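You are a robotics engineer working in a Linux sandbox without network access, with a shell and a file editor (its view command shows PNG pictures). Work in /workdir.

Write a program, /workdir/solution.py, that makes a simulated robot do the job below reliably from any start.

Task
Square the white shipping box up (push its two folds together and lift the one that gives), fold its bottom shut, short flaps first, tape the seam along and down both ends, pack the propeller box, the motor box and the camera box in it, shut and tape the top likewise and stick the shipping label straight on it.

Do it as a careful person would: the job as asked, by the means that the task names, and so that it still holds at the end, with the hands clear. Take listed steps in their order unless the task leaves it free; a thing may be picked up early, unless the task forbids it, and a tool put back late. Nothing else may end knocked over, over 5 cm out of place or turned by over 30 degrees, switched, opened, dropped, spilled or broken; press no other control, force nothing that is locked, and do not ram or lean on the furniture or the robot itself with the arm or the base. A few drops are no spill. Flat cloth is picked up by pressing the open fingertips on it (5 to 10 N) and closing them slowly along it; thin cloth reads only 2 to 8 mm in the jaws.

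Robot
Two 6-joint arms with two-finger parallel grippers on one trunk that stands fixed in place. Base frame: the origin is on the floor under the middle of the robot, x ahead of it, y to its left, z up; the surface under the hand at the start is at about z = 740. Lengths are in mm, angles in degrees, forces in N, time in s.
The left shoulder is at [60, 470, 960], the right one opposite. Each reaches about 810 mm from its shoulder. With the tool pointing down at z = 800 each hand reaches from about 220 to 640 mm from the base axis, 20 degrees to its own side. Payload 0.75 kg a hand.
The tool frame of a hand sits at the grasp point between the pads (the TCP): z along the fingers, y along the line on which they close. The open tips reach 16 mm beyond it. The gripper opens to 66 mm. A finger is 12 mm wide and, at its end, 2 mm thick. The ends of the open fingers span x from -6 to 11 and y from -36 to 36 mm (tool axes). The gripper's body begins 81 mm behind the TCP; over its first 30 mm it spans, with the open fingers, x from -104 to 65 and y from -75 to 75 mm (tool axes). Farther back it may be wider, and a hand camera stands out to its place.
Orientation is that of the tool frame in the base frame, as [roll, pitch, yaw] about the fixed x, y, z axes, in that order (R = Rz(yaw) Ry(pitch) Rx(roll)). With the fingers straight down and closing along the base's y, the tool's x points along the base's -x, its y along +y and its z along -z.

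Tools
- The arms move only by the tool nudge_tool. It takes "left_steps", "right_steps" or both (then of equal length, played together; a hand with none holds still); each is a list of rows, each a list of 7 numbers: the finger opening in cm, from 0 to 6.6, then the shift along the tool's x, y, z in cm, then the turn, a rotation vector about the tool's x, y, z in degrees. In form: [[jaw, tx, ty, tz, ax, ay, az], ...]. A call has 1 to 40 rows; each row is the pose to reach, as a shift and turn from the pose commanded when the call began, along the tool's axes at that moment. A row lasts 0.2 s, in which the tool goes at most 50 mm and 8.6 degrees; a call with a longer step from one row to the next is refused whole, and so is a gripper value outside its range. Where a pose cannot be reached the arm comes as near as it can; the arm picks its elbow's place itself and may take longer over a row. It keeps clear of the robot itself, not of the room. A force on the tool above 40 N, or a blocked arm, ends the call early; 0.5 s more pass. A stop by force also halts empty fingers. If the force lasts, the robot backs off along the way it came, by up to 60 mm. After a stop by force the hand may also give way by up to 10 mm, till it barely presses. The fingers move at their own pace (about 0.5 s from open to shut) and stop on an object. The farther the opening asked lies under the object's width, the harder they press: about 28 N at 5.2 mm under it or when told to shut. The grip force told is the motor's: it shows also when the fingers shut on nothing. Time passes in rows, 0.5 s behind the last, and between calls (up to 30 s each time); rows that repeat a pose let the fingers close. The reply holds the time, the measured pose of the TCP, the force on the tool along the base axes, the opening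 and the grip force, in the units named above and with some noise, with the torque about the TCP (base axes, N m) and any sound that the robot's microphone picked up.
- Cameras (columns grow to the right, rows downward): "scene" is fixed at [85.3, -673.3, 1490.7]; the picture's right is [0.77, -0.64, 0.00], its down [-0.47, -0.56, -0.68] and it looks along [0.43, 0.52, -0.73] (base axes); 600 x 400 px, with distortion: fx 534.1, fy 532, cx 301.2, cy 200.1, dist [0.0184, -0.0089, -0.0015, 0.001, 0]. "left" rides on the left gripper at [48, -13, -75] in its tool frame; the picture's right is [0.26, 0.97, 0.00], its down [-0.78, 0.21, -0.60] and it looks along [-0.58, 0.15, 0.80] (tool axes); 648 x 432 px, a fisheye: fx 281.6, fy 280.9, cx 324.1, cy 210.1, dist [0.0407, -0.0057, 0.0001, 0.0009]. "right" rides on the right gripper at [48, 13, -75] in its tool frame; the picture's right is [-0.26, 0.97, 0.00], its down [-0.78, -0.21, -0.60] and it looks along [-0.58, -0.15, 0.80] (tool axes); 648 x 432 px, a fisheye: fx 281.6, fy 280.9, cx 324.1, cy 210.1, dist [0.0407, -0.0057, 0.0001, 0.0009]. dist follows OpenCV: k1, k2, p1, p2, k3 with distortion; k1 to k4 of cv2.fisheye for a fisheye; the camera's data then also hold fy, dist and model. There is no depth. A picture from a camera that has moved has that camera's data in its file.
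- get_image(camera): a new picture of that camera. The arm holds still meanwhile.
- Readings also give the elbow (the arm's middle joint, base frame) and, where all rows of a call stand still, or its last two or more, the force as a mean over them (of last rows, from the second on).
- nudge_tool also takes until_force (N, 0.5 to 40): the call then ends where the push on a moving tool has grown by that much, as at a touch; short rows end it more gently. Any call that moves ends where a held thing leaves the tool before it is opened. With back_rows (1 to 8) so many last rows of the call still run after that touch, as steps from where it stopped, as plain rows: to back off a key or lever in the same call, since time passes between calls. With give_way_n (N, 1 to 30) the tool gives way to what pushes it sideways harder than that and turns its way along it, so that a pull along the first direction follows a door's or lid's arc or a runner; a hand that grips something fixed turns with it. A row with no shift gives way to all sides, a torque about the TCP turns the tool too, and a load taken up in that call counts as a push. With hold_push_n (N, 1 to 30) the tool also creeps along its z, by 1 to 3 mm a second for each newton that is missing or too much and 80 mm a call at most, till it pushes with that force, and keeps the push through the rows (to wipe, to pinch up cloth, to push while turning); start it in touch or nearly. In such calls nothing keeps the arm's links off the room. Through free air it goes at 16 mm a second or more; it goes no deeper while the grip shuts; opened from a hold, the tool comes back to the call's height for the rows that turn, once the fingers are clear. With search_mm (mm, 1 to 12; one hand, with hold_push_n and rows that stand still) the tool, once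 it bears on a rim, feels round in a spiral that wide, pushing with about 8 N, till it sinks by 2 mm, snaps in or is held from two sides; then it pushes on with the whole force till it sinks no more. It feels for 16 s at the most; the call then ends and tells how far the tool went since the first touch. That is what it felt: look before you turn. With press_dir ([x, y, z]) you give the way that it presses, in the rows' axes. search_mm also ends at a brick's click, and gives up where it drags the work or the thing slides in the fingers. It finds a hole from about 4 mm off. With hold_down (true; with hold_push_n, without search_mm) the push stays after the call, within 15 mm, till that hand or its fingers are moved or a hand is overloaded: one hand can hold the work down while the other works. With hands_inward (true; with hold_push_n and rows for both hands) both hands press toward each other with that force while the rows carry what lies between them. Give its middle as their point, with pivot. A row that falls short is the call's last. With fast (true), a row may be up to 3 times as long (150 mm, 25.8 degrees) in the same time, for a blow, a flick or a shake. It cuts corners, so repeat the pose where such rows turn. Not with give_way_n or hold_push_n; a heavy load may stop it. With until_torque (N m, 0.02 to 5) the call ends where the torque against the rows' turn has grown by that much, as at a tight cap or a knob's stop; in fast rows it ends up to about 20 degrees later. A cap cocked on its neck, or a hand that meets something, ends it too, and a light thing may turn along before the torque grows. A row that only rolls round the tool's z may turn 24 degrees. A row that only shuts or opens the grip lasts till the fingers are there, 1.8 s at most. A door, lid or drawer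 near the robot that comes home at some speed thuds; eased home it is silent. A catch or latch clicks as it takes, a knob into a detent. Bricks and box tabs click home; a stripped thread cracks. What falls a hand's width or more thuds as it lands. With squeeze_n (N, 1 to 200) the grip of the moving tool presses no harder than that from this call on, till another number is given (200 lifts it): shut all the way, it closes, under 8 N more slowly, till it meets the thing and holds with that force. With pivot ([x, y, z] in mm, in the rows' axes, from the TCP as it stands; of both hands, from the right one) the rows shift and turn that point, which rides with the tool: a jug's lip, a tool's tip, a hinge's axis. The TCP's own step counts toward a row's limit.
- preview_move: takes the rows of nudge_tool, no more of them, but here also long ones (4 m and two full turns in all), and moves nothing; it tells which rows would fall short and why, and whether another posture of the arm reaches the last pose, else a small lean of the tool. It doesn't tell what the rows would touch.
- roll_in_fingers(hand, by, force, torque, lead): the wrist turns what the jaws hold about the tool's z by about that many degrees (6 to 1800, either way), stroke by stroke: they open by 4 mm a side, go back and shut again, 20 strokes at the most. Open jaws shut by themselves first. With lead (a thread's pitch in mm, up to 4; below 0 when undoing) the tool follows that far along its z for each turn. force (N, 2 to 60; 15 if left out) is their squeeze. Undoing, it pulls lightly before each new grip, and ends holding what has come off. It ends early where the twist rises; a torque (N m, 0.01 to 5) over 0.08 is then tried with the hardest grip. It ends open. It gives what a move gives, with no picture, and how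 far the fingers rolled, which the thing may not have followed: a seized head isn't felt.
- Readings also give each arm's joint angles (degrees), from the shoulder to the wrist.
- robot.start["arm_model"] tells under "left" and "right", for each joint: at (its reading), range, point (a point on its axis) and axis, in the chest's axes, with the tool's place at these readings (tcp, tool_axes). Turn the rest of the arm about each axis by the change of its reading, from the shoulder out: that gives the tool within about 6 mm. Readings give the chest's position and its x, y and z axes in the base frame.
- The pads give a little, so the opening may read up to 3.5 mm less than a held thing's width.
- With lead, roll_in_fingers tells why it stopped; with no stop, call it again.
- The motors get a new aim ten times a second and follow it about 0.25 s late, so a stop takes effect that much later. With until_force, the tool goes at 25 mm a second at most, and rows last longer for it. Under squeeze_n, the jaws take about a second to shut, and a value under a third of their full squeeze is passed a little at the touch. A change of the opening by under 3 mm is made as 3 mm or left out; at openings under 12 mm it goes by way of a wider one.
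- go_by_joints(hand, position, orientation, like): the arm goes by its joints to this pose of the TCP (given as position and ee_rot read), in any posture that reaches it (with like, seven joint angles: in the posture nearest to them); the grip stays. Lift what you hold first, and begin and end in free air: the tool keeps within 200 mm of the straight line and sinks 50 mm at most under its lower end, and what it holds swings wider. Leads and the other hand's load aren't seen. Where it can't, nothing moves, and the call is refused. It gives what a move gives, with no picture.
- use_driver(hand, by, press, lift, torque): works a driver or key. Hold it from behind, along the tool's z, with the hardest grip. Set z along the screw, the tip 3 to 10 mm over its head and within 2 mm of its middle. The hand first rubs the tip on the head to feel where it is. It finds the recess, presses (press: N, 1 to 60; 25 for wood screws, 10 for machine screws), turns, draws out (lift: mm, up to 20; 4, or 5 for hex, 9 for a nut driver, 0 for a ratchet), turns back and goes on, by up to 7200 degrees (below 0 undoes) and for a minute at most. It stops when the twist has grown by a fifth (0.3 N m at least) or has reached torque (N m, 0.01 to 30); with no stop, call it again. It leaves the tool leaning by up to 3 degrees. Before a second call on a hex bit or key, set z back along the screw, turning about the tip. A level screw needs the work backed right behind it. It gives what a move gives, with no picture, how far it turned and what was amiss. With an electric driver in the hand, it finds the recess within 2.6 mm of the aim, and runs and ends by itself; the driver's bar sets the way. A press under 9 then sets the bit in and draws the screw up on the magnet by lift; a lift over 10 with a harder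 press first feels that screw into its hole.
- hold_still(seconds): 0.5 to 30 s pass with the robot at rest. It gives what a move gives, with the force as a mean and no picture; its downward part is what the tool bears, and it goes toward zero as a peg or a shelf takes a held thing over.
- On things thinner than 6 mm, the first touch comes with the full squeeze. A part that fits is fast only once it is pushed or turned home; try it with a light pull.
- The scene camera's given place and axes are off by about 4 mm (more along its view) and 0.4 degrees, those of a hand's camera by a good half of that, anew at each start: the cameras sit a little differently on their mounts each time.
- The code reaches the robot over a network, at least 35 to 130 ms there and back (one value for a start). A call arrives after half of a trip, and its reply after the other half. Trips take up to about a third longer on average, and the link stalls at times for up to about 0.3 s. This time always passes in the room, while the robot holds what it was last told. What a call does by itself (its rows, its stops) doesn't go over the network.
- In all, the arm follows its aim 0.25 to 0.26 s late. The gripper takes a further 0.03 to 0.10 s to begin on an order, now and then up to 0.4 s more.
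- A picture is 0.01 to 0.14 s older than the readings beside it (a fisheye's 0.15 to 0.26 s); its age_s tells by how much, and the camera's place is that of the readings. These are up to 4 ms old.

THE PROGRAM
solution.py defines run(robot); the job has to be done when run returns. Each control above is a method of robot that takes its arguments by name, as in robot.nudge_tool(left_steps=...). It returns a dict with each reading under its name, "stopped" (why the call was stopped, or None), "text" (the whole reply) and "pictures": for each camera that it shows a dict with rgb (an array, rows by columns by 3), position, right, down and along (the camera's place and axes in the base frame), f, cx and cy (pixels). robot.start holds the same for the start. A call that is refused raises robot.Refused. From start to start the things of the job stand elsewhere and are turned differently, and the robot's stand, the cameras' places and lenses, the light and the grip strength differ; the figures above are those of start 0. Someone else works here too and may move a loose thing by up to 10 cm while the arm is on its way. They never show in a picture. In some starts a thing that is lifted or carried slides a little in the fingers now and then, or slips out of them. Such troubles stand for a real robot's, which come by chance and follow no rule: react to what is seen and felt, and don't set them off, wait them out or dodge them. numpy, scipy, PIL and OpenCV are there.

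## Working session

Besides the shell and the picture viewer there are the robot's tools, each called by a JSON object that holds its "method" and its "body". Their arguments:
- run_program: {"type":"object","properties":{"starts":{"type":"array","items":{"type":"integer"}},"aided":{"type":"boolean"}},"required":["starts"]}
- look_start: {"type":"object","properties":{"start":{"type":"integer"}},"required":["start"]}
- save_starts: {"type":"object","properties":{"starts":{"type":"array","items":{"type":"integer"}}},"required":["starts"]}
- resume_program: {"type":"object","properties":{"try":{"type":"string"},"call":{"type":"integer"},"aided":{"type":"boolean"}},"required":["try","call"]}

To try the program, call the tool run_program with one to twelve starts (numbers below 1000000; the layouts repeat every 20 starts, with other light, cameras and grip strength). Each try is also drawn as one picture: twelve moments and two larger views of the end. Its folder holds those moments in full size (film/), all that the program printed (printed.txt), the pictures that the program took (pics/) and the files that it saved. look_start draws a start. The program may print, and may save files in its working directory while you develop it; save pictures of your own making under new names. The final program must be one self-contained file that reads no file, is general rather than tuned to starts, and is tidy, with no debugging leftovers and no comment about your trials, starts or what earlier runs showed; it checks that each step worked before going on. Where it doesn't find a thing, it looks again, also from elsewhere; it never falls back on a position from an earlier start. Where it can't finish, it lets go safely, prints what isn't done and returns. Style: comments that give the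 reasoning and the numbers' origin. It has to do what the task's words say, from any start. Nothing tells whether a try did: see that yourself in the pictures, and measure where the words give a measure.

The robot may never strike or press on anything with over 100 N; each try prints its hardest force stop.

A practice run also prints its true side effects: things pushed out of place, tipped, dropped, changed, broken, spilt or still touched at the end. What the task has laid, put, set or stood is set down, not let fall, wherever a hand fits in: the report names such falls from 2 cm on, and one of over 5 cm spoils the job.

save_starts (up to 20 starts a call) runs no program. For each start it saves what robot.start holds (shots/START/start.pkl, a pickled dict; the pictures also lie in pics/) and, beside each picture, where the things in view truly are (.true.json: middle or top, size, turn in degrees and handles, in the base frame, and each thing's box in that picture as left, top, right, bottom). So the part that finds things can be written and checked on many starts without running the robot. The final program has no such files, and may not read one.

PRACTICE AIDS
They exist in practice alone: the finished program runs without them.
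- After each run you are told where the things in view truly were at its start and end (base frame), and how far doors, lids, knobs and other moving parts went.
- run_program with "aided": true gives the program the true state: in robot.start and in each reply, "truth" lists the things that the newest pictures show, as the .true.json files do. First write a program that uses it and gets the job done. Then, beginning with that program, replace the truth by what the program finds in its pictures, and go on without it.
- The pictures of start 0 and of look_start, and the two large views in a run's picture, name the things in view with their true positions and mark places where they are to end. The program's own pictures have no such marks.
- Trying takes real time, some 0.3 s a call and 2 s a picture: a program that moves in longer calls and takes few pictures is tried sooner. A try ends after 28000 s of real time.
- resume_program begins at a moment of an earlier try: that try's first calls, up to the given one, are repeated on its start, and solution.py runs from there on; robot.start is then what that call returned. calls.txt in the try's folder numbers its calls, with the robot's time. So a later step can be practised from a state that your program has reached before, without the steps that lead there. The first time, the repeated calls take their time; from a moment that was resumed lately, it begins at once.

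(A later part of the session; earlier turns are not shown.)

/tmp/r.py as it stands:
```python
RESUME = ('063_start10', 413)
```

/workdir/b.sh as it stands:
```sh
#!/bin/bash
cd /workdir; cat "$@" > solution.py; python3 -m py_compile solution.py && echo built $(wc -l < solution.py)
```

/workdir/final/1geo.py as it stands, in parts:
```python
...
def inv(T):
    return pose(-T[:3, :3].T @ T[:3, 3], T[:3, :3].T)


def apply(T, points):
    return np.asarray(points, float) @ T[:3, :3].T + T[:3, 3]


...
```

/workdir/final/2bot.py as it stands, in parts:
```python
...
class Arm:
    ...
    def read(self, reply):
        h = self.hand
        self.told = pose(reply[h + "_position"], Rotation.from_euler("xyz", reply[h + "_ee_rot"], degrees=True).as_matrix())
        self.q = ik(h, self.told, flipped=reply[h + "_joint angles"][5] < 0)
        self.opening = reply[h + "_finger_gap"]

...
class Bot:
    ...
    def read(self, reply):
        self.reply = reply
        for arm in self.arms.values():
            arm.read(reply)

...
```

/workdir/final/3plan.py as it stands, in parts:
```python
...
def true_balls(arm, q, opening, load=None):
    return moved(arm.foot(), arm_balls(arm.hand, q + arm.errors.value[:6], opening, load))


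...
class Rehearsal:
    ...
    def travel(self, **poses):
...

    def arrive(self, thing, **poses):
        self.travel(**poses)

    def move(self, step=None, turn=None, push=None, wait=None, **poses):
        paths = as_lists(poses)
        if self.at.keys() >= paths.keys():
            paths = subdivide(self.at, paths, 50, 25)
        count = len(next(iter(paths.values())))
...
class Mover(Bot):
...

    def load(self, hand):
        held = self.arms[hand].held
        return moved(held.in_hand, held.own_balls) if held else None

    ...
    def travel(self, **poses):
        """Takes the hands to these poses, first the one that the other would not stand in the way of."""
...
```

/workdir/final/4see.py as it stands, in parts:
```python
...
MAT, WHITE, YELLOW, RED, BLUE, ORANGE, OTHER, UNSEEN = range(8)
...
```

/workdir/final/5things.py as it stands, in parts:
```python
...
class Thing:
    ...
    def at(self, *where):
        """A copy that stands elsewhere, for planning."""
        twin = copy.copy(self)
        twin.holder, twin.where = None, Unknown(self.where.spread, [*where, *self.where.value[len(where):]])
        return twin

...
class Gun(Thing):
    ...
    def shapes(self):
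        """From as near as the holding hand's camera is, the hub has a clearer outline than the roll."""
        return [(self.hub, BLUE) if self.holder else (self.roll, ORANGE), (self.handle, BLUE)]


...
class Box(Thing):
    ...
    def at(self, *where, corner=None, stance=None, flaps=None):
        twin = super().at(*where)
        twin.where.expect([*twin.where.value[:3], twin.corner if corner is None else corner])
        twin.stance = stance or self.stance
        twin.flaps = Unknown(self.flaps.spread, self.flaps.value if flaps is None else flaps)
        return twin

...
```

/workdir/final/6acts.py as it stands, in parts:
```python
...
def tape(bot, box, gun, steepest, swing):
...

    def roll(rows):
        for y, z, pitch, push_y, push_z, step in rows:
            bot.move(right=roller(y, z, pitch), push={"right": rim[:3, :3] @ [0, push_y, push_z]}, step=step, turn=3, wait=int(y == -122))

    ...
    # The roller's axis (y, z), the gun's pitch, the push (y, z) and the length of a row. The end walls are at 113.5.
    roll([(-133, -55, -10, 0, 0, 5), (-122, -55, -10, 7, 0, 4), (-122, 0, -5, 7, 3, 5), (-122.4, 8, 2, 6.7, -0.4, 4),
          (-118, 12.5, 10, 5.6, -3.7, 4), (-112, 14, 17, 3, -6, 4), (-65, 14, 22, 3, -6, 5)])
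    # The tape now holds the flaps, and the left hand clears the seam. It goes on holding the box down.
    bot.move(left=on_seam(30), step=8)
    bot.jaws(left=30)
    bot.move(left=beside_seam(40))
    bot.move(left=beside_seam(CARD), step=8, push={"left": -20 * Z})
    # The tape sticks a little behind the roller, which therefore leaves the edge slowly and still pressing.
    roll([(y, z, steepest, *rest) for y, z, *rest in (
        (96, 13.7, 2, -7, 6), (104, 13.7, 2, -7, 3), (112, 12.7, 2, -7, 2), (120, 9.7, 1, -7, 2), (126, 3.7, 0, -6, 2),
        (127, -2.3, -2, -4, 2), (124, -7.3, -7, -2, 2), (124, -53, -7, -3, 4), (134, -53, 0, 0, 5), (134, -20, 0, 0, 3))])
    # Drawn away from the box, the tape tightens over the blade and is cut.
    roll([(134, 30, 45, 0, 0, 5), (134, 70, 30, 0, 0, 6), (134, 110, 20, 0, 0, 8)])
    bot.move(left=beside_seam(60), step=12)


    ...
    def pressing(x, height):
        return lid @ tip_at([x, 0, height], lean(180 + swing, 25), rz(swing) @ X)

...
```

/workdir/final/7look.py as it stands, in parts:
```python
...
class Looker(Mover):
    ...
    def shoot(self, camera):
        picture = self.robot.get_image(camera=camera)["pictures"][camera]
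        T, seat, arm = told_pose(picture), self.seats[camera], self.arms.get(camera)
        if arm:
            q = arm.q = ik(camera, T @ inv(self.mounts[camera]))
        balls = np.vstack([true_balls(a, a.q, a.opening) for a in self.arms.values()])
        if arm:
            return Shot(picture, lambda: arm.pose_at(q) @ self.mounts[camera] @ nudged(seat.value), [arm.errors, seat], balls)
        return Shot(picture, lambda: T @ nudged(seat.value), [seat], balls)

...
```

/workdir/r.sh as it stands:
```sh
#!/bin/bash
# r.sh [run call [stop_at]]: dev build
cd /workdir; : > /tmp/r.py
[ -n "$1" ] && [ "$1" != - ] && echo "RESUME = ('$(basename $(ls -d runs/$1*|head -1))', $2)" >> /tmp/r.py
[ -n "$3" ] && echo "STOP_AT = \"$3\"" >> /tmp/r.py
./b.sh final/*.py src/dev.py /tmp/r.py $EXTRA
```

View /workdir/v/m.png

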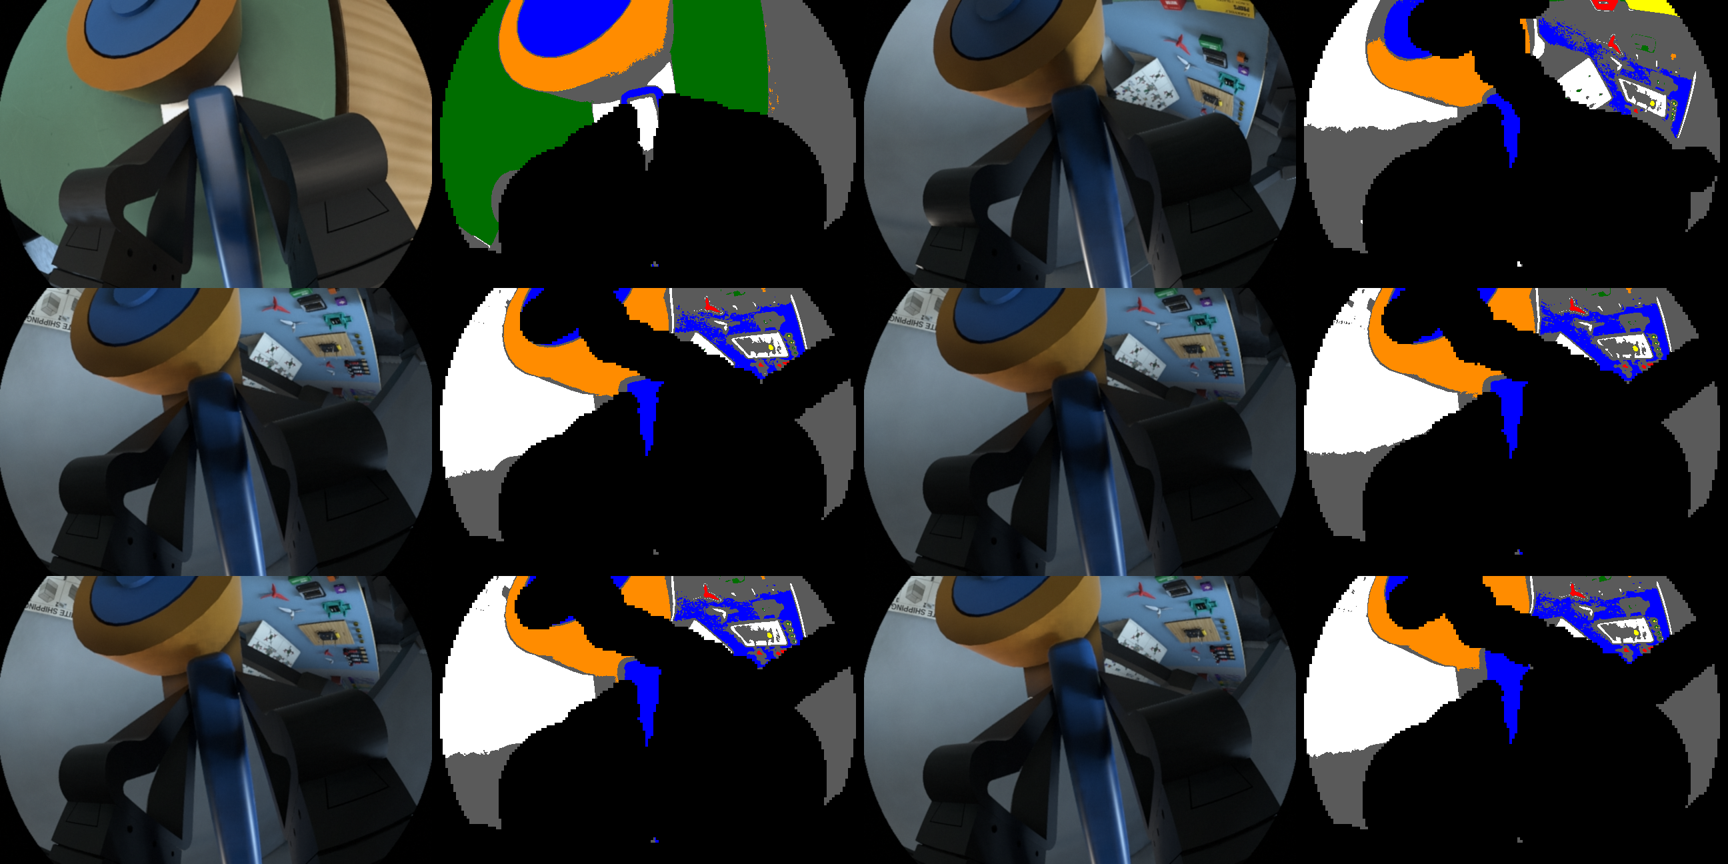

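```bash
cd /workdir && python3 - <<'E'
import re
def sub(f,a,b):
    s=open(f).read(); assert s.count(a)==1,(f,a,s.count(a)); open(f,'w').write(s.replace(a,b))
sub('final/7look.py','''        balls = np.vstack([true_balls(a, a.q, a.opening) for a in self.arms.values()])
''','''        # The other arm cannot hide what a hand holds from that hand's camera.
        balls = np.vstack([true_balls(a, a.q, a.opening) for a in ([arm] if arm and arm.held else self.arms.values())])
''')
sub('final/5things.py','''        """From as near as the holding hand's camera is, the hub has a clearer outline than the roll."""
        return [(self.hub, BLUE) if self.holder else (self.roll, ORANGE), (self.handle, BLUE)]
''','''        """A hand that has its camera on the side of the head sees the hub, whose outline is the clearest."""
        return [(self.hub, BLUE)] if self.holder and self.in_hand[0, 0] > 0 else [(self.roll, ORANGE), (self.handle, BLUE)]
''')
sub('final/6acts.py','''    # The tape sticks a little behind the roller, which therefore leaves the edge slowly and still pressing.
    roll([(y, z, steepest, *rest) for y, z, *rest in (
        (96, 13.7, 2, -7, 6), (104, 13.7, 2, -7, 3), (112, 12.7, 2, -7, 2), (120, 9.7, 1, -7, 2), (126, 3.7, 0, -6, 2),
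        (127, -2.3, -2, -4, 2), (124, -7.3, -7, -2, 2), (124, -53, -7, -3, 4), (134, -53, 0, 0, 5), (134, -20, 0, 0, 3))])
    # Drawn away from the box, the tape tightens over the blade and is cut.
    roll([(134, 30, 45, 0, 0, 5), (134, 70, 30, 0, 0, 6), (134, 110, 20, 0, 0, 8)])
''','''    # The tape is laid only while the roller keeps touch. So it creeps on, pressing, till it sinks over the far edge.
    roll([(96, 13.7, steepest, 2, -7, 6)])
    level = roller_at()[2]
    for y in range(100, 140, 4):
        roll([(y, 13.7, steepest, 2, -7, 2)])
        if roller_at()[2] < level - 6:
            break
    y = min(roller_at()[1], 124) - 2
    roll([(y, 4, steepest, -8, -2, 3), (y, -15, steepest, -8, -2, 3), (y, -50, steepest, -8, -3, 4)])
    # Drawn away from the box, the tape tightens over the blade and is cut.
    roll([(134, -50, steepest, 0, 0, 5), (134, -20, steepest, 0, 0, 3), (134, 30, 45, 0, 0, 5), (134, 110, 25, 0, 0, 8)])
''')
sub('final/6acts.py','''    def roll(rows):
''','''    def roller_at():
        return apply(inv(rim) @ bot.pose("right") @ inv(grasp), gun.tip)

    def roll(rows):
''')
sub('final/3plan.py','''    def arrive(self, thing, **poses):
        self.travel(**poses)

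''','''    def arrive(self, thing, **poses):
        self.travel(**poses)

    def pose(self, hand):
        return self.at[hand]

''')
sub('final/3plan.py','''    def load(self, hand):
''','''    def pose(self, hand):
        return self.arms[hand].pose

    def load(self, hand):
''')
E
./r.sh 063 276 "pack the propeller box"; python3 -c "import solution"; cat tools/pr.sh
```

```text
built 2262
#!/bin/bash
# latest run's print, compact
R=$(ls -d /workdir/runs/*_start* | tail -1); cut -c1-${1:-230} $R/out.txt
```

{"method": "resume_program", "body": {"try": "063_start10", "call": 276, "aided": true}}

```text
start 10: the program ran to its end; ended at 696 s after 122 calls; force stops 0; side effects: none; picture: runs/067_start10/film.png
truly, at the start (base frame, mm): white shipping box middle [383.0, -180.0, 742.0], turned -90.0 degrees; propeller box middle [393.0, 55.0, 755.0], turned -88.0 degrees; white shipping box inside top [338.0, -180.0, 818.0], turned -90.0 degrees; motor box middle [300.0, 5.0, 760.0], turned -86.0 degrees; camera box middle [284.0, 125.0, 757.0], turned -41.0 degrees; shipping label middle [515.0, 85.0, 815.0], turned -90.0 degrees; white shipping box back wall middle [383.0, -330.0, 751.0], turned to 178.0 degrees (shut 90.0, open 0.0); white shipping box back bottom flap middle [294.0, -330.0, 751.0], turned to 0.0 degrees (shut 90.0, open 0.0); white shipping box back top flap middle [472.0, -330.0, 751.0], turned to 0.0 degrees (shut 90.0, open 0.0); white shipping box left wall middle [383.0, -145.0, 748.0], turned to 2.0 degrees (shut 90.0, open 0.0); white shipping box front bottom flap middle [294.0, -180.0, 742.0], turned to 0.0 degrees (shut 90.0, open 0.0); white shipping box front top flap middle [472.0, -180.0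, 742.0], turned to 0.0 degrees (shut 90.0, open 0.0); white shipping box left bottom flap middle [298.0, -145.0, 748.0], turned to 0.0 degrees (shut 90.0, open 0.0); white shipping box left top flap middle [468.0, -145.0, 748.0], turned to 0.0 degrees (shut 90.0, open 0.0); blue tape gun middle [419.0, -566.0, 769.0], turned 10.0 degrees; label feeder middle [541.0, 85.0, 777.0], turned -90.0 degrees
truly, at the end (base frame, mm): white shipping box middle [312.0, -75.0, 792.0], turned 138.0 degrees; propeller box middle [315.0, 284.0, 755.0], turned 1.0 degrees; white shipping box inside top [364.0, -18.0, 748.0], turned 138.0 degrees; motor box middle [452.0, 283.0, 760.0], turned 0.0 degrees; camera box middle [393.0, 202.0, 757.0], turned 1.0 degrees; shipping label middle [515.0, 85.0, 815.0], turned -90.0 degrees; white shipping box right top flap middle [278.0, 59.0, 877.0], turned to -0.2 degrees (shut 90.0, open 0.0); white shipping box left top flap middle [444.0, -91.0, 877.0], turned to 0.3 degrees (shut 90.0, open 0.0); white shipping box front top flap middle [299.0, -90.0, 876.0], turned to -31.4 degrees (shut 90.0, open 0.0); white shipping box back top flap middle [423.0, 58.0, 876.0], turned to -31.7 degrees (shut 90.0, open 0.0); white shipping box right wall middle [278.0, 59.0, 792.0], turned to 87.4 degrees (shut 90.0, open 0.0); white shipping box left wall middle [444.0, -91.0, 792.0], turned to 87.4 degrees (shut 90.0, open 0.0); white shipping box back wall middle [410.0, 43.0, 792.0], turned to 92.6 degrees (shut 90.0, open 0.0); white shipping box right bottom flap middle [307.0, 34.0, 746.0], turned to 89.9 degrees (shut 90.0, open 0.0); white shipping box left bottom flap middle [415.0, -67.0, 746.0], turned to 89.9 degrees (shut 90.0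, open 0.0); white shipping box front bottom flap middle [338.0, -47.0, 742.0], turned to 90.2 degrees (shut 90.0, open 0.0)
truly, parts that move: white shipping box back wall turns from 90 (shut) to 0 (open) degrees: 178 at the start, 92.6 to 178 on the way, 92.6 at the end; white shipping box back bottom flap turns from 90 (shut) to 0 (open) degrees: 0 at the start, 0 to 90.3 on the way, 90.1 at the end; white shipping box back top flap turns from 90 (shut) to 0 (open) degrees: 0 at the start, -65.3 to 0.4 on the way, -31.7 at the end; white shipping box left wall turns from 90 (shut) to 0 (open) degrees: 2 at the start, 2 to 87.4 on the way, 87.4 at the end; white shipping box front bottom flap turns from 90 (shut) to 0 (open) degrees: 0 at the start, 0 to 90.3 on the way, 90.2 at the end; white shipping box front top flap turns from 90 (shut) to 0 (open) degrees: 0 at the start, -64.9 to 1.7 on the way, -31.4 at the end; white shipping box left bottom flap turns from 90 (shut) to 0 (open) degrees: 0 at the start, 0 to 94.4 on the way, 89.9 at the end; white shipping box left top flap turns from 90 (shut) to 0 (open) degrees: 0 at the start, -0.3 to 0.4 on the way, 0.3 at the end
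```

```bash
cd /workdir && tools/pr.sh 260
```

```text
STEP 276 tape the bottom t=0 cpu=0
  276 pick tape g room 48 ()
   280 arrive tape gun [ 398.8 -698.3  769. ] 21.9 met -1.00 | off [-6.2 -1.3  0. ] yaw 21.0 tilt 0
   285 hold tape gun [ 398.  -699.5  769.5] 21.3 met 0.54 | off [-6.  -2.5  0.5] yaw 21.0 tilt 0 grasp moved [ 2.4 -0.4 -0.1] [ 0.5 -2.8 -0.5] gap 22.0
  286 tape shippi room 27 (55, 25)
   287 hold tape gun [ 396.2 -698.2  846.1] 22.1 met 0.61 | off [-5.8 -3.2  1.1] yaw 22.0 tilt 2 grasp moved [ 2.3 -0.2  0.4] [ 1.1 -0.9  0.6] gap 21.6
   298 hold tape gun [ 523.  -199.7  986.3] 125.5 met 0.73 | off [-6.  -7.7  0.3] yaw 121.0 tilt 93 grasp moved [-0.4 -0.2  3.3] [0.3 2.5 0.4] gap 21.6
    heard 306:rip, rip 308:rip 310:rip 314:rip, rip, rip, rip, rip 322:rip 323:rip 324:rip 325:rip 329:snap
  330 put tape g room 46 ()
   331 hold tape gun [ 246.1   46.5 1174. ] -48.2 met 0.71 | off [-4.9 -5.5  2. ] yaw -45.0 tilt 90 grasp moved [-1.1 -0.8 -1.4] [ 0.9 -2.4 -1.9] gap 22.0
   334 hold tape gun [ 395.5 -697.3  838.4] 22.5 met 0.66 | off [-7.5 -5.3  3.4] yaw 23.0 tilt 3 grasp moved [0.  0.3 0.7] [ 0.8 -0.1  1.7] gap 21.6
   345 look on flaps [357.  -49.3  47.2  87.7] fl [90. 90. 89. 89.] met 0.73 | off [-3.3 -2.5 -0.5] yaw -42.0 tilt 90 BB=90 BT=0 BW=93 FB=90 FT=1 LB=90 LT=0 LW=87 RB=90 RT=-0 RW=87 ['0.73', '0.64']
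    share 5 54 1.00
    share 5 14 1.00
    share 5 14 1.00
STEP 345 turn the box over t=592 cpu=2
  345 flip shippi room 15 (50, -30) [360.  -45.   75.   87.7]
   364 look on bottom [361.7 -43.5  75.3  92.6] fl [0. 0. 2. 3.] met 0.77 | off [-3.4 -1.5  0.2] yaw 165.0 tilt 90 BB=90 BT=0 BW=93 FB=90 FT=1 LB=90 LT=0 LW=87 RB=90 RT=-0 RW=87 ['0.77', '0.71']
STEP 364 bend the long top flaps out t=646 cpu=10
  364 carry shippi room 25 ((0, 20),) [360.  -18.   48.   92.6]
   381 look on bottom [357.4 -17.9  47.9  92.3] fl [-0.  2.  1.  1.] met 0.73 | off [-3.7 -1.9  0.2] yaw 138.0 tilt 90 BB=90 BT=0 BW=93 FB=90 FT=1 LB=90 LT=0 LW=87 RB=90 RT=-0 RW=87 ['0.73', '0.71']
  381 flare shippi room 29 ((12, 12),)
   398 look on bottom [358.  -19.7  47.9  92.4] fl [  1.   0. -32. -30.] met 0.71 | off [-3.2 -3.7  0.2] yaw 138.0 tilt 90 BT=-32 BW=93 FB=90 FT=-31 LB=90 LT=0 LW=87 RB=90 RT=-0 RW=87 ['0.71', '0.50', '0.59', '0.51', '0.45']
STEP 398 pack the propeller box t=695 cpu=12
END 398 t=695 cpu=12
```

```bash
cd /workdir && ./r.sh 067 398
```

```text
built 2261
```

{"method": "resume_program", "body": {"try": "067_start10", "call": 398, "aided": true}}

```text
start 10: the program ran to its end; ended at 845 s after 85 calls; force stops 0; side effects: parcel props is still touched; picture: runs/068_start10/film.png
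truly, at the start (base frame, mm): white shipping box middle [383.0, -180.0, 742.0], turned -90.0 degrees; propeller box middle [393.0, 55.0, 755.0], turned -88.0 degrees; white shipping box inside top [338.0, -180.0, 818.0], turned -90.0 degrees; motor box middle [300.0, 5.0, 760.0], turned -86.0 degrees; camera box middle [284.0, 125.0, 757.0], turned -41.0 degrees; shipping label middle [515.0, 85.0, 815.0], turned -90.0 degrees; white shipping box back wall middle [383.0, -330.0, 751.0], turned to 178.0 degrees (shut 90.0, open 0.0); white shipping box back bottom flap middle [294.0, -330.0, 751.0], turned to 0.0 degrees (shut 90.0, open 0.0); white shipping box back top flap middle [472.0, -330.0, 751.0], turned to 0.0 degrees (shut 90.0, open 0.0); white shipping box left wall middle [383.0, -145.0, 748.0], turned to 2.0 degrees (shut 90.0, open 0.0); white shipping box front bottom flap middle [294.0, -180.0, 742.0], turned to 0.0 degrees (shut 90.0, open 0.0); white shipping box front top flap middle [472.0, -180.0, 742.0], turned to 0.0 degrees (shut 90.0, open 0.0); white shipping box left bottom flap middle [298.0, -145.0, 748.0], turned to 0.0 degrees (shut 90.0, open 0.0); white shipping box left top flap middle [468.0, -145.0, 748.0], turned to 0.0 degrees (shut 90.0, open 0.0); blue tape gun middle [419.0, -566.0, 769.0], turned 10.0 degrees; label feeder middle [541.0, 85.0, 777.0], turned -90.0 degrees
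truly, at the end (base frame, mm): white shipping box middle [518.0, -320.0, 853.0], turned 0.0 degrees; propeller box middle [317.0, 283.0, 835.0], turned 1.0 degrees; motor box middle [452.0, 283.0, 760.0], turned 0.0 degrees; camera box middle [393.0, 202.0, 757.0], turned 1.0 degrees; shipping label middle [515.0, 85.0, 815.0], turned -90.0 degrees; red trainer propeller middle [531.0, 500.0, 750.0], turned 0.0 degrees; label feeder middle [541.0, 85.0, 777.0], turned -90.0 degrees; white shipping box front bottom flap middle [548.0, -394.0, 854.0], turned to 51.7 degrees (shut 90.0, open 0.0); white shipping box left bottom flap middle [594.0, -369.0, 927.0], turned to 87.2 degrees (shut 90.0, open 0.0); white shipping box left wall middle [595.0, -320.0, 965.0], turned to 89.8 degrees (shut 90.0, open 0.0); white shipping box front top flap middle [519.0, -231.0, 853.0], turned to 1.1 degrees (shut 90.0, open 0.0); white shipping box left top flap middle [595.0, -235.0, 965.0], turned to 0.1 degrees (shut 90.0, open 0.0); blue tape gun middle [408.0, -695.0, 769.0], turned 23.0 degrees; white shipping box back bottom flap middle [642.0, -395.0, 854.0], turned to 51.6 degrees (shut 90.0, open 0.0)
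truly, parts that move: white shipping box back wall turns from 90 (shut) to 0 (open) degrees: 178 at the start, 87.6 to 178 on the way, 90.2 at the end; white shipping box back bottom flap turns from 90 (shut) to 0 (open) degrees: 0 at the start, 0 to 90.3 on the way, 51.6 at the end; white shipping box back top flap turns from 90 (shut) to 0 (open) degrees: 0 at the start, -0.5 to 1.4 on the way, 1.2 at the end; white shipping box left wall turns from 90 (shut) to 0 (open) degrees: 2 at the start, 2 to 92.4 on the way, 89.8 at the end; white shipping box front bottom flap turns from 90 (shut) to 0 (open) degrees: 0 at the start, 0 to 90.3 on the way, 51.7 at the end; white shipping box front top flap turns from 90 (shut) to 0 (open) degrees: 0 at the start, 0 to 1.7 on the way, 1.1 at the end; white shipping box left bottom flap turns from 90 (shut) to 0 (open) degrees: 0 at the start, 0 to 94.4 on the way, 87.2 at the end; white shipping box left top flap turns from 90 (shut) to 0 (open) degrees: 0 at the start, 0 to 0.1 on the way, 0.1 at the end
While trying to pack the propeller box: the shipping box has been moved.
```

```bash
cd /workdir && tools/pr.sh 260
```

```text
STEP 398 pack the propeller box t=0 cpu=0
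  398 pick propel room 25 ()
   402 arrive propeller box [312.1 281.5 755. ] 0.9 met 0.92 | off [-2.9 -2.5  0. ] yaw 1.0 tilt 0
   408 hold propeller box [311.4 279.3 754. ] 0.9 met 0.79 | off [-4.6 -3.7 -1. ] yaw 1.0 tilt 0 grasp moved [ 0.9  0.2 -0.8] [-0.1  0.8  0.3] gap 41.8
  409 stow shippi room 21 ()
   410 hold propeller box [308.5 280.7 833.3] 1.1 met 0.69 | off [-5.5 -3.3 -1.7] yaw 1.0 tilt 1 grasp moved [ 68.3  -0.1 -28.1] [ -66.2    0.5 -167. ] gap 41.8
    share 0 180 0.49
PRINT While trying to pack the propeller box: the shipping box has been moved.
  414 put propel room 26 ()
   415 hold propeller box [339.8  -3.4 942.4] 47.2 met 0.79 | off [-3.2 -4.4 -1.6] yaw 48.0 tilt 11 grasp moved [-1.   0.1  0.6] [-0.   0.3 -0.2] gap 41.8
   417 hold propeller box [309.8 281.3 824.5] 1.1 met 0.68 | off [-6.2 -2.7 -1.5] yaw 1.0 tilt 1 grasp moved [ 0.8 -0.1 -0.7] [ 0.2 -0.3  0.1] gap 41.8
   471 look on bottom [ 590.7 -311.2   -1.5   90.4] fl [ -0.   2. -32. -25.] met -1.00 | off [ -4.   10.2 -60.8] yaw 0.0 tilt 90 BB=52 FB=52 FT=1 LB=87 LT=0 LW=90 []
STEP 471 pack the propeller box t=828 cpu=4
  471 pick propel room 27 ()
   475 arrive propeller box [314.6 280.1 755. ] 0.7 met 0.68 | off [-3.4 -2.9  0. ] yaw 1.0 tilt 0
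   482 hold propeller box [312.4 278.9 754.1] 0.9 met 0.80 | off [-5.6 -3.1 -0.9] yaw 1.0 tilt 0 grasp moved [ 0.4  0.2 -0.4] [0.1 0.8 0.3] gap 41.8
Traceback (most recent call last):
  File "solution.py", line 2257, in run
    try: job.run()
         ~~~~~~~^^
  File "solution.py", line 2152, in run
    self.work()
    ~~~~~~~~~^^
  File "solution.py", line 2245, in work
    super().work()
    ~~~~~~~~~~~~^^
  File "solution.py", line 2145, in work
    self.attempt(name, act)
    ~~~~~~~~~~~~^^^^^^^^^^^
  File "solution.py", line 2240, in attempt
    return super().attempt(name, act)
           ~~~~~~~~~~~~~~~^^^^^^^^^^^
  File "solution.py", line 2130, in attempt
    return action()
  File "solution.py", line 2054, in pack
    self.do(stow, self.box, ware)
    ~~~~~~~^^^^^^^^^^^^^^^^^^^^^^
  File "solution.py", line 2231, in do
    log(' ', n, action.__name__, thing.name[:6], 'room %.0f' % b.room, b.way, *[a.where.value for a in args if isinstance(a, Box)])
                                                               ^^^^^^
AttributeError: 'NoneType' object has no attribute 'room'

END 483 t=845 cpu=5
```

View /workdir/runs/068_start10/film.png

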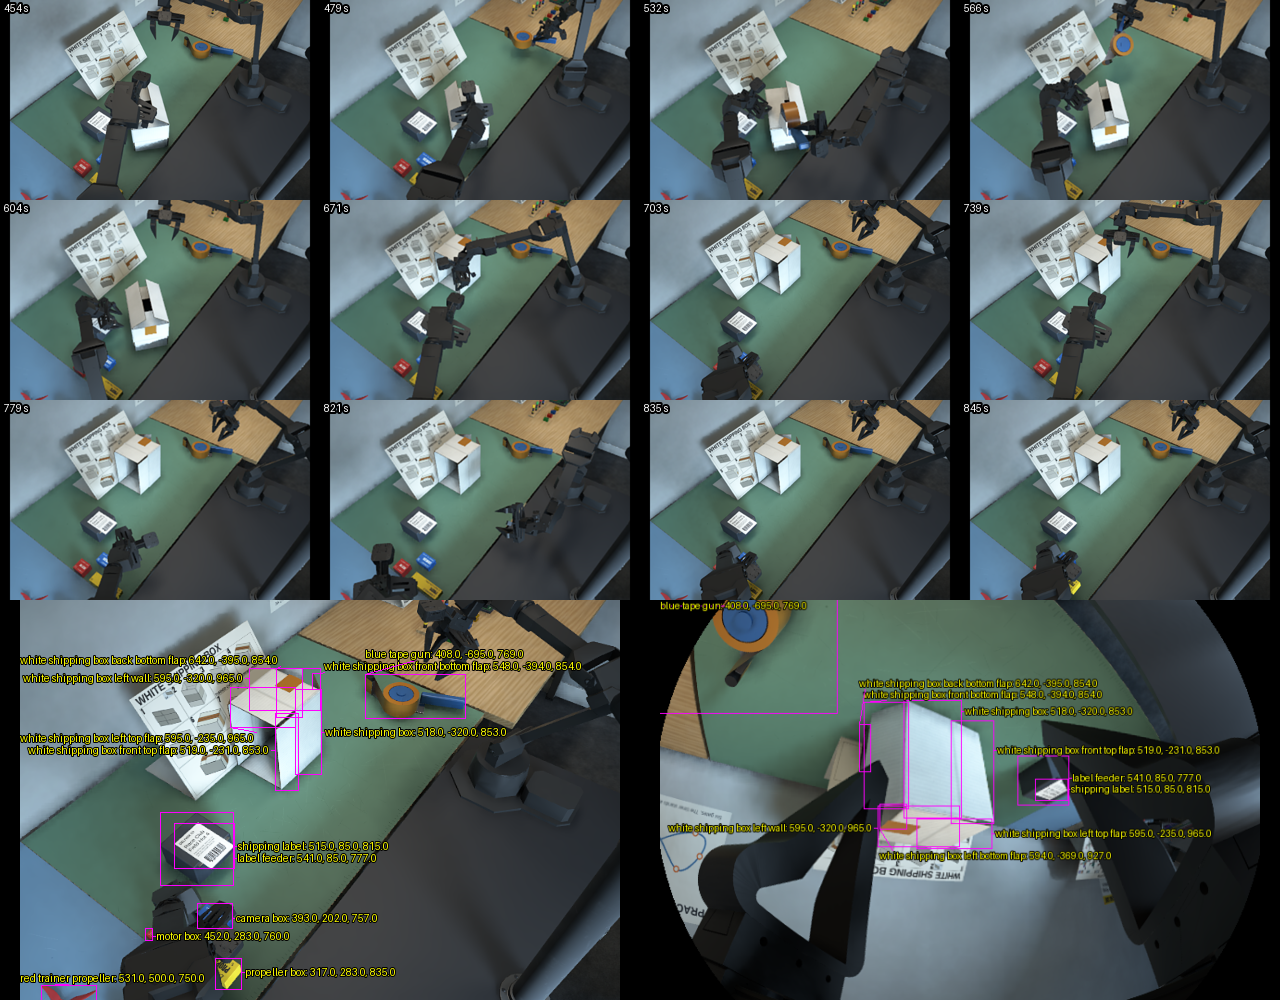

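```bash
cd /workdir && head -5 runs/067*/calls.txt | cut -c1-200; sed -n '274,290p;396,402p' runs/067*/calls.txt | cut -c1-160; echo; sed -n '274,290p;396,402p' runs/068*/calls.txt | cut -c1-160
```

```text
1 0.8 s go_by_joints
2 1.6 s go_by_joints
3 5.1 s nudge_tool
4 8.3 s nudge_tool
5 11.2 s nudge_tool
274 454.1 s get_image
275 454.3 s get_image
276 454.0 s get_image
277 456.6 s nudge_tool
278 465.3 s nudge_tool
279 465.4 s get_image
280 465.5 s get_image
281 467.1 s nudge_tool
282 468.9 s nudge_tool
283 469.7 s nudge_tool
284 471.1 s nudge_tool
285 471.2 s get_image
286 473.5 s nudge_tool
287 473.7 s get_image
288 477.2 s nudge_tool
289 477.3 s get_image
290 477.4 s get_image
396 695.5 s get_image
397 695.6 s get_image
398 695.7 s get_image

274 454.1 s get_image
275 454.3 s get_image
276 454.0 s get_image
277 456.6 s nudge_tool
278 465.3 s nudge_tool
279 465.4 s get_image
280 465.5 s get_image
281 467.1 s nudge_tool
282 468.9 s nudge_tool
283 469.7 s nudge_tool
284 471.1 s nudge_tool
285 471.2 s get_image
286 473.5 s nudge_tool
287 473.7 s get_image
288 477.2 s nudge_tool
289 477.3 s get_image
290 477.4 s get_image
396 695.4 s get_image
397 695.5 s get_image
398 695.6 s get_image
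399 698.5 s nudge_tool
400 702.6 s nudge_tool
401 702.7 s get_image
402 702.8 s get_image
```

```bash
cd /workdir && python3 - <<'E'
s=open('src/dev.py').read()
s=s.replace("""'room %.0f' % b.room, b.way, *[""","""*(['room %.0f' % b.room, b.way] if b else ['NO ROOM']), *[""")
open('src/dev.py','w').write(s)
E
./r.sh
```

```text
built 2260
```

{"method": "run_program", "body": {"starts": [30,23,25], "aided": true}}

```text
start 30: the program ran to its end; ended at 1197 s after 651 calls; force stops 0; side effects: none; picture: runs/069_start30/film.png
truly, at the start (base frame, mm): white shipping box middle [383.0, -180.0, 742.0], turned -90.0 degrees; propeller box middle [393.0, 55.0, 755.0], turned -88.0 degrees; white shipping box inside top [338.0, -180.0, 818.0], turned -90.0 degrees; motor box middle [300.0, 5.0, 760.0], turned -86.0 degrees; camera box middle [284.0, 125.0, 757.0], turned -41.0 degrees; shipping label middle [515.0, 85.0, 815.0], turned -90.0 degrees; white shipping box back wall middle [383.0, -330.0, 751.0], turned to 178.0 degrees (shut 90.0, open 0.0); white shipping box back top flap middle [472.0, -330.0, 751.0], turned to 0.0 degrees (shut 90.0, open 0.0); white shipping box right wall middle [383.0, -365.0, 744.0], turned to 2.0 degrees (shut 90.0, open 0.0); white shipping box right top flap middle [468.0, -365.0, 744.0], turned to -0.0 degrees (shut 90.0, open 0.0); white shipping box back bottom flap middle [294.0, -330.0, 751.0], turned to 0.0 degrees (shut 90.0, open 0.0); white shipping box right bottom flap middle [298.0, -365.0, 744.0], turned to -0.0 degrees (shut 90.0, open 0.0); white shipping box front top flap middle [472.0, -180.0, 742.0], turned to 0.0 degrees (shut 90.0, open 0.0); white shipping box left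 wall middle [383.0, -145.0, 748.0], turned to 2.0 degrees (shut 90.0, open 0.0); white shipping box left top flap middle [468.0, -145.0, 748.0], turned to 0.0 degrees (shut 90.0, open 0.0); white shipping box front bottom flap middle [294.0, -180.0, 742.0], turned to 0.0 degrees (shut 90.0, open 0.0)
truly, at the end (base frame, mm): white shipping box middle [307.0, -95.0, 866.0], turned -42.0 degrees; propeller box middle [310.0, 281.0, 755.0], turned 0.0 degrees; white shipping box inside top [358.0, -38.0, 911.0], turned -42.0 degrees; motor box middle [450.0, 282.0, 760.0], turned 1.0 degrees; camera box middle [272.0, 203.0, 757.0], turned 0.0 degrees; shipping label middle [515.0, 85.0, 815.0], turned -90.0 degrees; green clip-in battery middle [380.0, 447.0, 754.0], turned -90.0 degrees; top plate middle [383.0, 540.0, 747.0], turned -90.0 degrees; blue tape gun middle [414.0, -696.0, 769.0], turned 21.0 degrees; white shipping box left wall middle [277.0, 35.0, 866.0], turned to 87.4 degrees (shut 90.0, open 0.0); white shipping box left bottom flap middle [305.0, 8.0, 913.0], turned to 90.0 degrees (shut 90.0, open 0.0); red trainer propeller middle [531.0, 500.0, 750.0], turned 0.0 degrees; white shipping box front bottom flap middle [332.0, -66.0, 917.0], turned to 90.3 degrees (shut 90.0, open 0.0); white shipping box right bottom flap middle [416.0, -88.0, 913.0], turned to 90.0 degrees (shut 90.0, open 0.0); white shipping box right wall middle [444.0, -115.0, 866.0], turned to 87.4 degrees (shut 90.0, open 0.0)
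truly, parts that move: white shipping box back wall turns from 90 (shut) to 0 (open) degrees: 178 at the start, 48.7 to 178 on the way, 92.6 at the end; white shipping box back top flap turns from 90 (shut) to 0 (open) degrees: 0 at the start, -1 to 1.2 on the way, -0.4 at the end; white shipping box right wall turns from 90 (shut) to 0 (open) degrees: 2 at the start, 2 to 131.3 on the way, 87.4 at the end; white shipping box right top flap turns from 90 (shut) to 0 (open) degrees: -0 at the start, -0 to -0 on the way, -0 at the end; white shipping box back bottom flap turns from 90 (shut) to 0 (open) degrees: 0 at the start, -0.9 to 90.3 on the way, 90.3 at the end; white shipping box right bottom flap turns from 90 (shut) to 0 (open) degrees: -0 at the start, -1 to 148.8 on the way, 90 at the end; white shipping box front top flap turns from 90 (shut) to 0 (open) degrees: 0 at the start, 0 to 3.2 on the way, 1.6 at the end; white shipping box left wall turns from 90 (shut) to 0 (open) degrees: 2 at the start, 2 to 131.3 on the way, 87.4 at the end
Giving up: could not tape the bottom. Not done: tape the bottom; turn the box over; bend the long top flaps out; pack the propeller box; pack the motor box; pack the camera box; fold the top's short flaps; fold the top's long flaps; tape the top; stick the label on; put the tape gun back.

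start 23: the program ran to its end; ended at 1230 s after 571 calls; force stops 0; side effects: none; picture: runs/069_start23/film.png
truly, at the start (base frame, mm): white shipping box middle [305.0, -140.0, 742.0], turned -87.0 degrees; propeller box middle [365.0, 80.0, 755.0], turned -74.0 degrees; white shipping box inside top [261.0, -143.0, 818.0], turned -87.0 degrees; motor box middle [236.0, 113.0, 760.0], turned 98.0 degrees; camera box middle [264.0, 274.0, 757.0], turned 118.0 degrees; shipping label middle [487.0, 36.0, 815.0], turned -115.0 degrees; white shipping box front top flap middle [394.0, -135.0, 742.0], turned to 0.0 degrees (shut 90.0, open 0.0); white shipping box left top flap middle [388.0, -100.0, 748.0], turned to 0.0 degrees (shut 90.0, open 0.0); white shipping box back top flap middle [403.0, -285.0, 751.0], turned to 0.0 degrees (shut 90.0, open 0.0); white shipping box left wall middle [303.0, -105.0, 748.0], turned to 2.0 degrees (shut 90.0, open 0.0); white shipping box back wall middle [314.0, -290.0, 751.0], turned to 178.0 degrees (shut 90.0, open 0.0); white shipping box right top flap middle [401.0, -320.0, 744.0], turned to -0.0 degrees (shut 90.0, open 0.0); white shipping box right wall middle [316.0, -325.0, 744.0], turned to 2.0 degrees (shut 90.0, open 0.0); white shipping box front bottom flap middle [216.0, -146.0, 742.0], turned to 0.0 degrees (shut 90.0, open 0.0); white shipping box left bottom flap middle [218.0, -111.0, 748.0], turned to 0.0 degrees (shut 90.0, open 0.0); white shipping box back bottom flap middle [225.0, -295.0, 751.0], turned to 0.0 degrees (shut 90.0, open 0.0)
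truly, at the end (base frame, mm): white shipping box middle [324.0, -162.0, 793.0], turned 153.0 degrees; propeller box middle [399.0, -110.0, 762.0], turned -118.0 degrees; motor box middle [357.0, -47.0, 766.0], turned -115.0 degrees; shipping label middle [487.0, 36.0, 815.0], turned -115.0 degrees; green clip-in battery middle [330.0, 497.0, 754.0], turned -90.0 degrees; nose camera middle [232.0, 530.0, 750.0], turned -90.0 degrees; white shipping box front top flap middle [317.0, -176.0, 878.0], turned to -24.3 degrees (shut 90.0, open 0.0); purple flight controller middle [230.0, 600.0, 745.0], turned -90.0 degrees; top plate middle [333.0, 590.0, 747.0], turned -90.0 degrees; blue tape gun middle [423.0, -677.0, 769.0], turned 2.0 degrees; white shipping box left top flap middle [423.0, -127.0, 845.0], turned to 81.0 degrees (shut 90.0, open 0.0)
truly, parts that move: white shipping box front top flap turns from 90 (shut) to 0 (open) degrees: 0 at the start, -67 to 3.3 on the way, -24.3 at the end; white shipping box left top flap turns from 90 (shut) to 0 (open) degrees: 0 at the start, -0.4 to 144.5 on the way, 81 at the end; white shipping box back top flap turns from 90 (shut) to 0 (open) degrees: 0 at the start, -63.7 to 2.7 on the way, -22.9 at the end; white shipping box left wall turns from 90 (shut) to 0 (open) degrees: 2 at the start, 2 to 130.4 on the way, 88.5 at the end; white shipping box back wall turns from 90 (shut) to 0 (open) degrees: 178 at the start, 49.6 to 178 on the way, 91.5 at the end; white shipping box right top flap turns from 90 (shut) to 0 (open) degrees: -0 at the start, -0.5 to 145.9 on the way, 81.7 at the end; white shipping box right wall turns from 90 (shut) to 0 (open) degrees: 2 at the start, 2 to 130.4 on the way, 88.5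 at the end; white shipping box front bottom flap turns from 90 (shut) to 0 (open) degrees: 0 at the start, -1.5 to 90.3 on the way, 90 at the end
While trying to fold the top's long flaps: the shipping box has been moved.
While trying to fold the top's long flaps: the shipping box has been moved.
While trying to fold the top's long flaps: the shipping box has been moved.
While trying to fold the top's long flaps: the shipping box has been moved.
While trying to fold the top's long flaps: the shipping box has been moved.
Giving up: could not fold the top's long flaps. Not done: fold the top's long flaps; tape the top; stick the label on; put the tape gun back.

start 25: the program ran to its end; ended at 376 s after 212 calls; force stops 0; side effects: none; picture: runs/069_start25/film.png
truly, at the start (base frame, mm): white shipping box middle [354.0, -49.0, 742.0], turned -104.0 degrees; propeller box middle [299.0, 381.0, 755.0], turned 26.0 degrees; white shipping box inside top [311.0, -38.0, 818.0], turned -104.0 degrees; motor box middle [392.0, 268.0, 760.0], turned -111.0 degrees; camera box middle [293.0, 171.0, 757.0], turned -177.0 degrees; shipping label middle [509.0, 235.0, 815.0], turned -55.0 degrees; white shipping box left wall middle [363.0, -15.0, 748.0], turned to 2.0 degrees (shut 90.0, open 0.0); label feeder middle [530.0, 250.0, 777.0], turned -55.0 degrees; white shipping box left bottom flap middle [280.0, 6.0, 748.0], turned to 0.0 degrees (shut 90.0, open 0.0); white shipping box left top flap middle [445.0, -36.0, 748.0], turned to 0.0 degrees (shut 90.0, open 0.0); white shipping box front bottom flap middle [268.0, -27.0, 742.0], turned to 0.0 degrees (shut 90.0, open 0.0); white shipping box front top flap middle [440.0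, -71.0, 742.0], turned to 0.0 degrees (shut 90.0, open 0.0); white shipping box back wall middle [317.0, -194.0, 751.0], turned to 178.0 degrees (shut 90.0, open 0.0); white shipping box back bottom flap middle [231.0, -172.0, 751.0], turned to 0.0 degrees (shut 90.0, open 0.0); white shipping box back top flap middle [403.0, -216.0, 751.0], turned to 0.0 degrees (shut 90.0, open 0.0); green clip-in battery middle [330.0, 597.0, 754.0], turned -90.0 degrees
truly, at the end (base frame, mm): white shipping box middle [384.0, -60.0, 742.0], turned -77.0 degrees; propeller box middle [299.0, 381.0, 755.0], turned 26.0 degrees; white shipping box inside top [341.0, -70.0, 818.0], turned -77.0 degrees; motor box middle [392.0, 268.0, 760.0], turned -111.0 degrees; camera box middle [435.0, 414.0, 757.0], turned -136.0 degrees; shipping label middle [509.0, 235.0, 815.0], turned -55.0 degrees; blue tape gun middle [410.0, -587.0, 769.0], turned 0.0 degrees; white shipping box right bottom flap middle [343.0, -260.0, 744.0], turned to 0.1 degrees (shut 90.0, open 0.0); white shipping box back bottom flap middle [331.0, -226.0, 751.0], turned to 0.3 degrees (shut 90.0, open 0.0); label feeder middle [530.0, 250.0, 777.0], turned -55.0 degrees
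truly, parts that move: white shipping box left wall turns from 90 (shut) to 0 (open) degrees: 2 at the start, 2 to 11.8 on the way, 2 at the end; white shipping box left bottom flap turns from 90 (shut) to 0 (open) degrees: 0 at the start, 0 to 0.1 on the way, 0.1 at the end; white shipping box left top flap turns from 90 (shut) to 0 (open) degrees: 0 at the start, 0 to 0.1 on the way, 0.1 at the end; white shipping box front bottom flap turns from 90 (shut) to 0 (open) degrees: 0 at the start, 0 to 0.3 on the way, 0.2 at the end; white shipping box front top flap turns from 90 (shut) to 0 (open) degrees: 0 at the start, 0 to 0.1 on the way, 0 at the end; white shipping box back wall turns from 90 (shut) to 0 (open) degrees: 178 at the start, 168.2 to 178 on the way, 178 at the end; white shipping box back bottom flap turns from 90 (shut) to 0 (open) degrees: 0 at the start, 0 to 0.3 on the way, 0.3 at the end; white shipping box back top flap turns from 90 (shut) to 0 (open) degrees: 0 at the start, 0 to 0.3 on the way, 0.3 at the end
Giving up: could not open the flat box. Not done: open the flat box; stand the box bottom up; square the box; fold the bottom's short flaps; fold the bottom's long flaps; tape the bottom; turn the box over; bend the long top flaps out; pack the propeller box; pack the motor box; pack the camera box; fold the top's short flaps; fold the top's long flaps; tape the top; stick the label on; put the tape gun back.
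```

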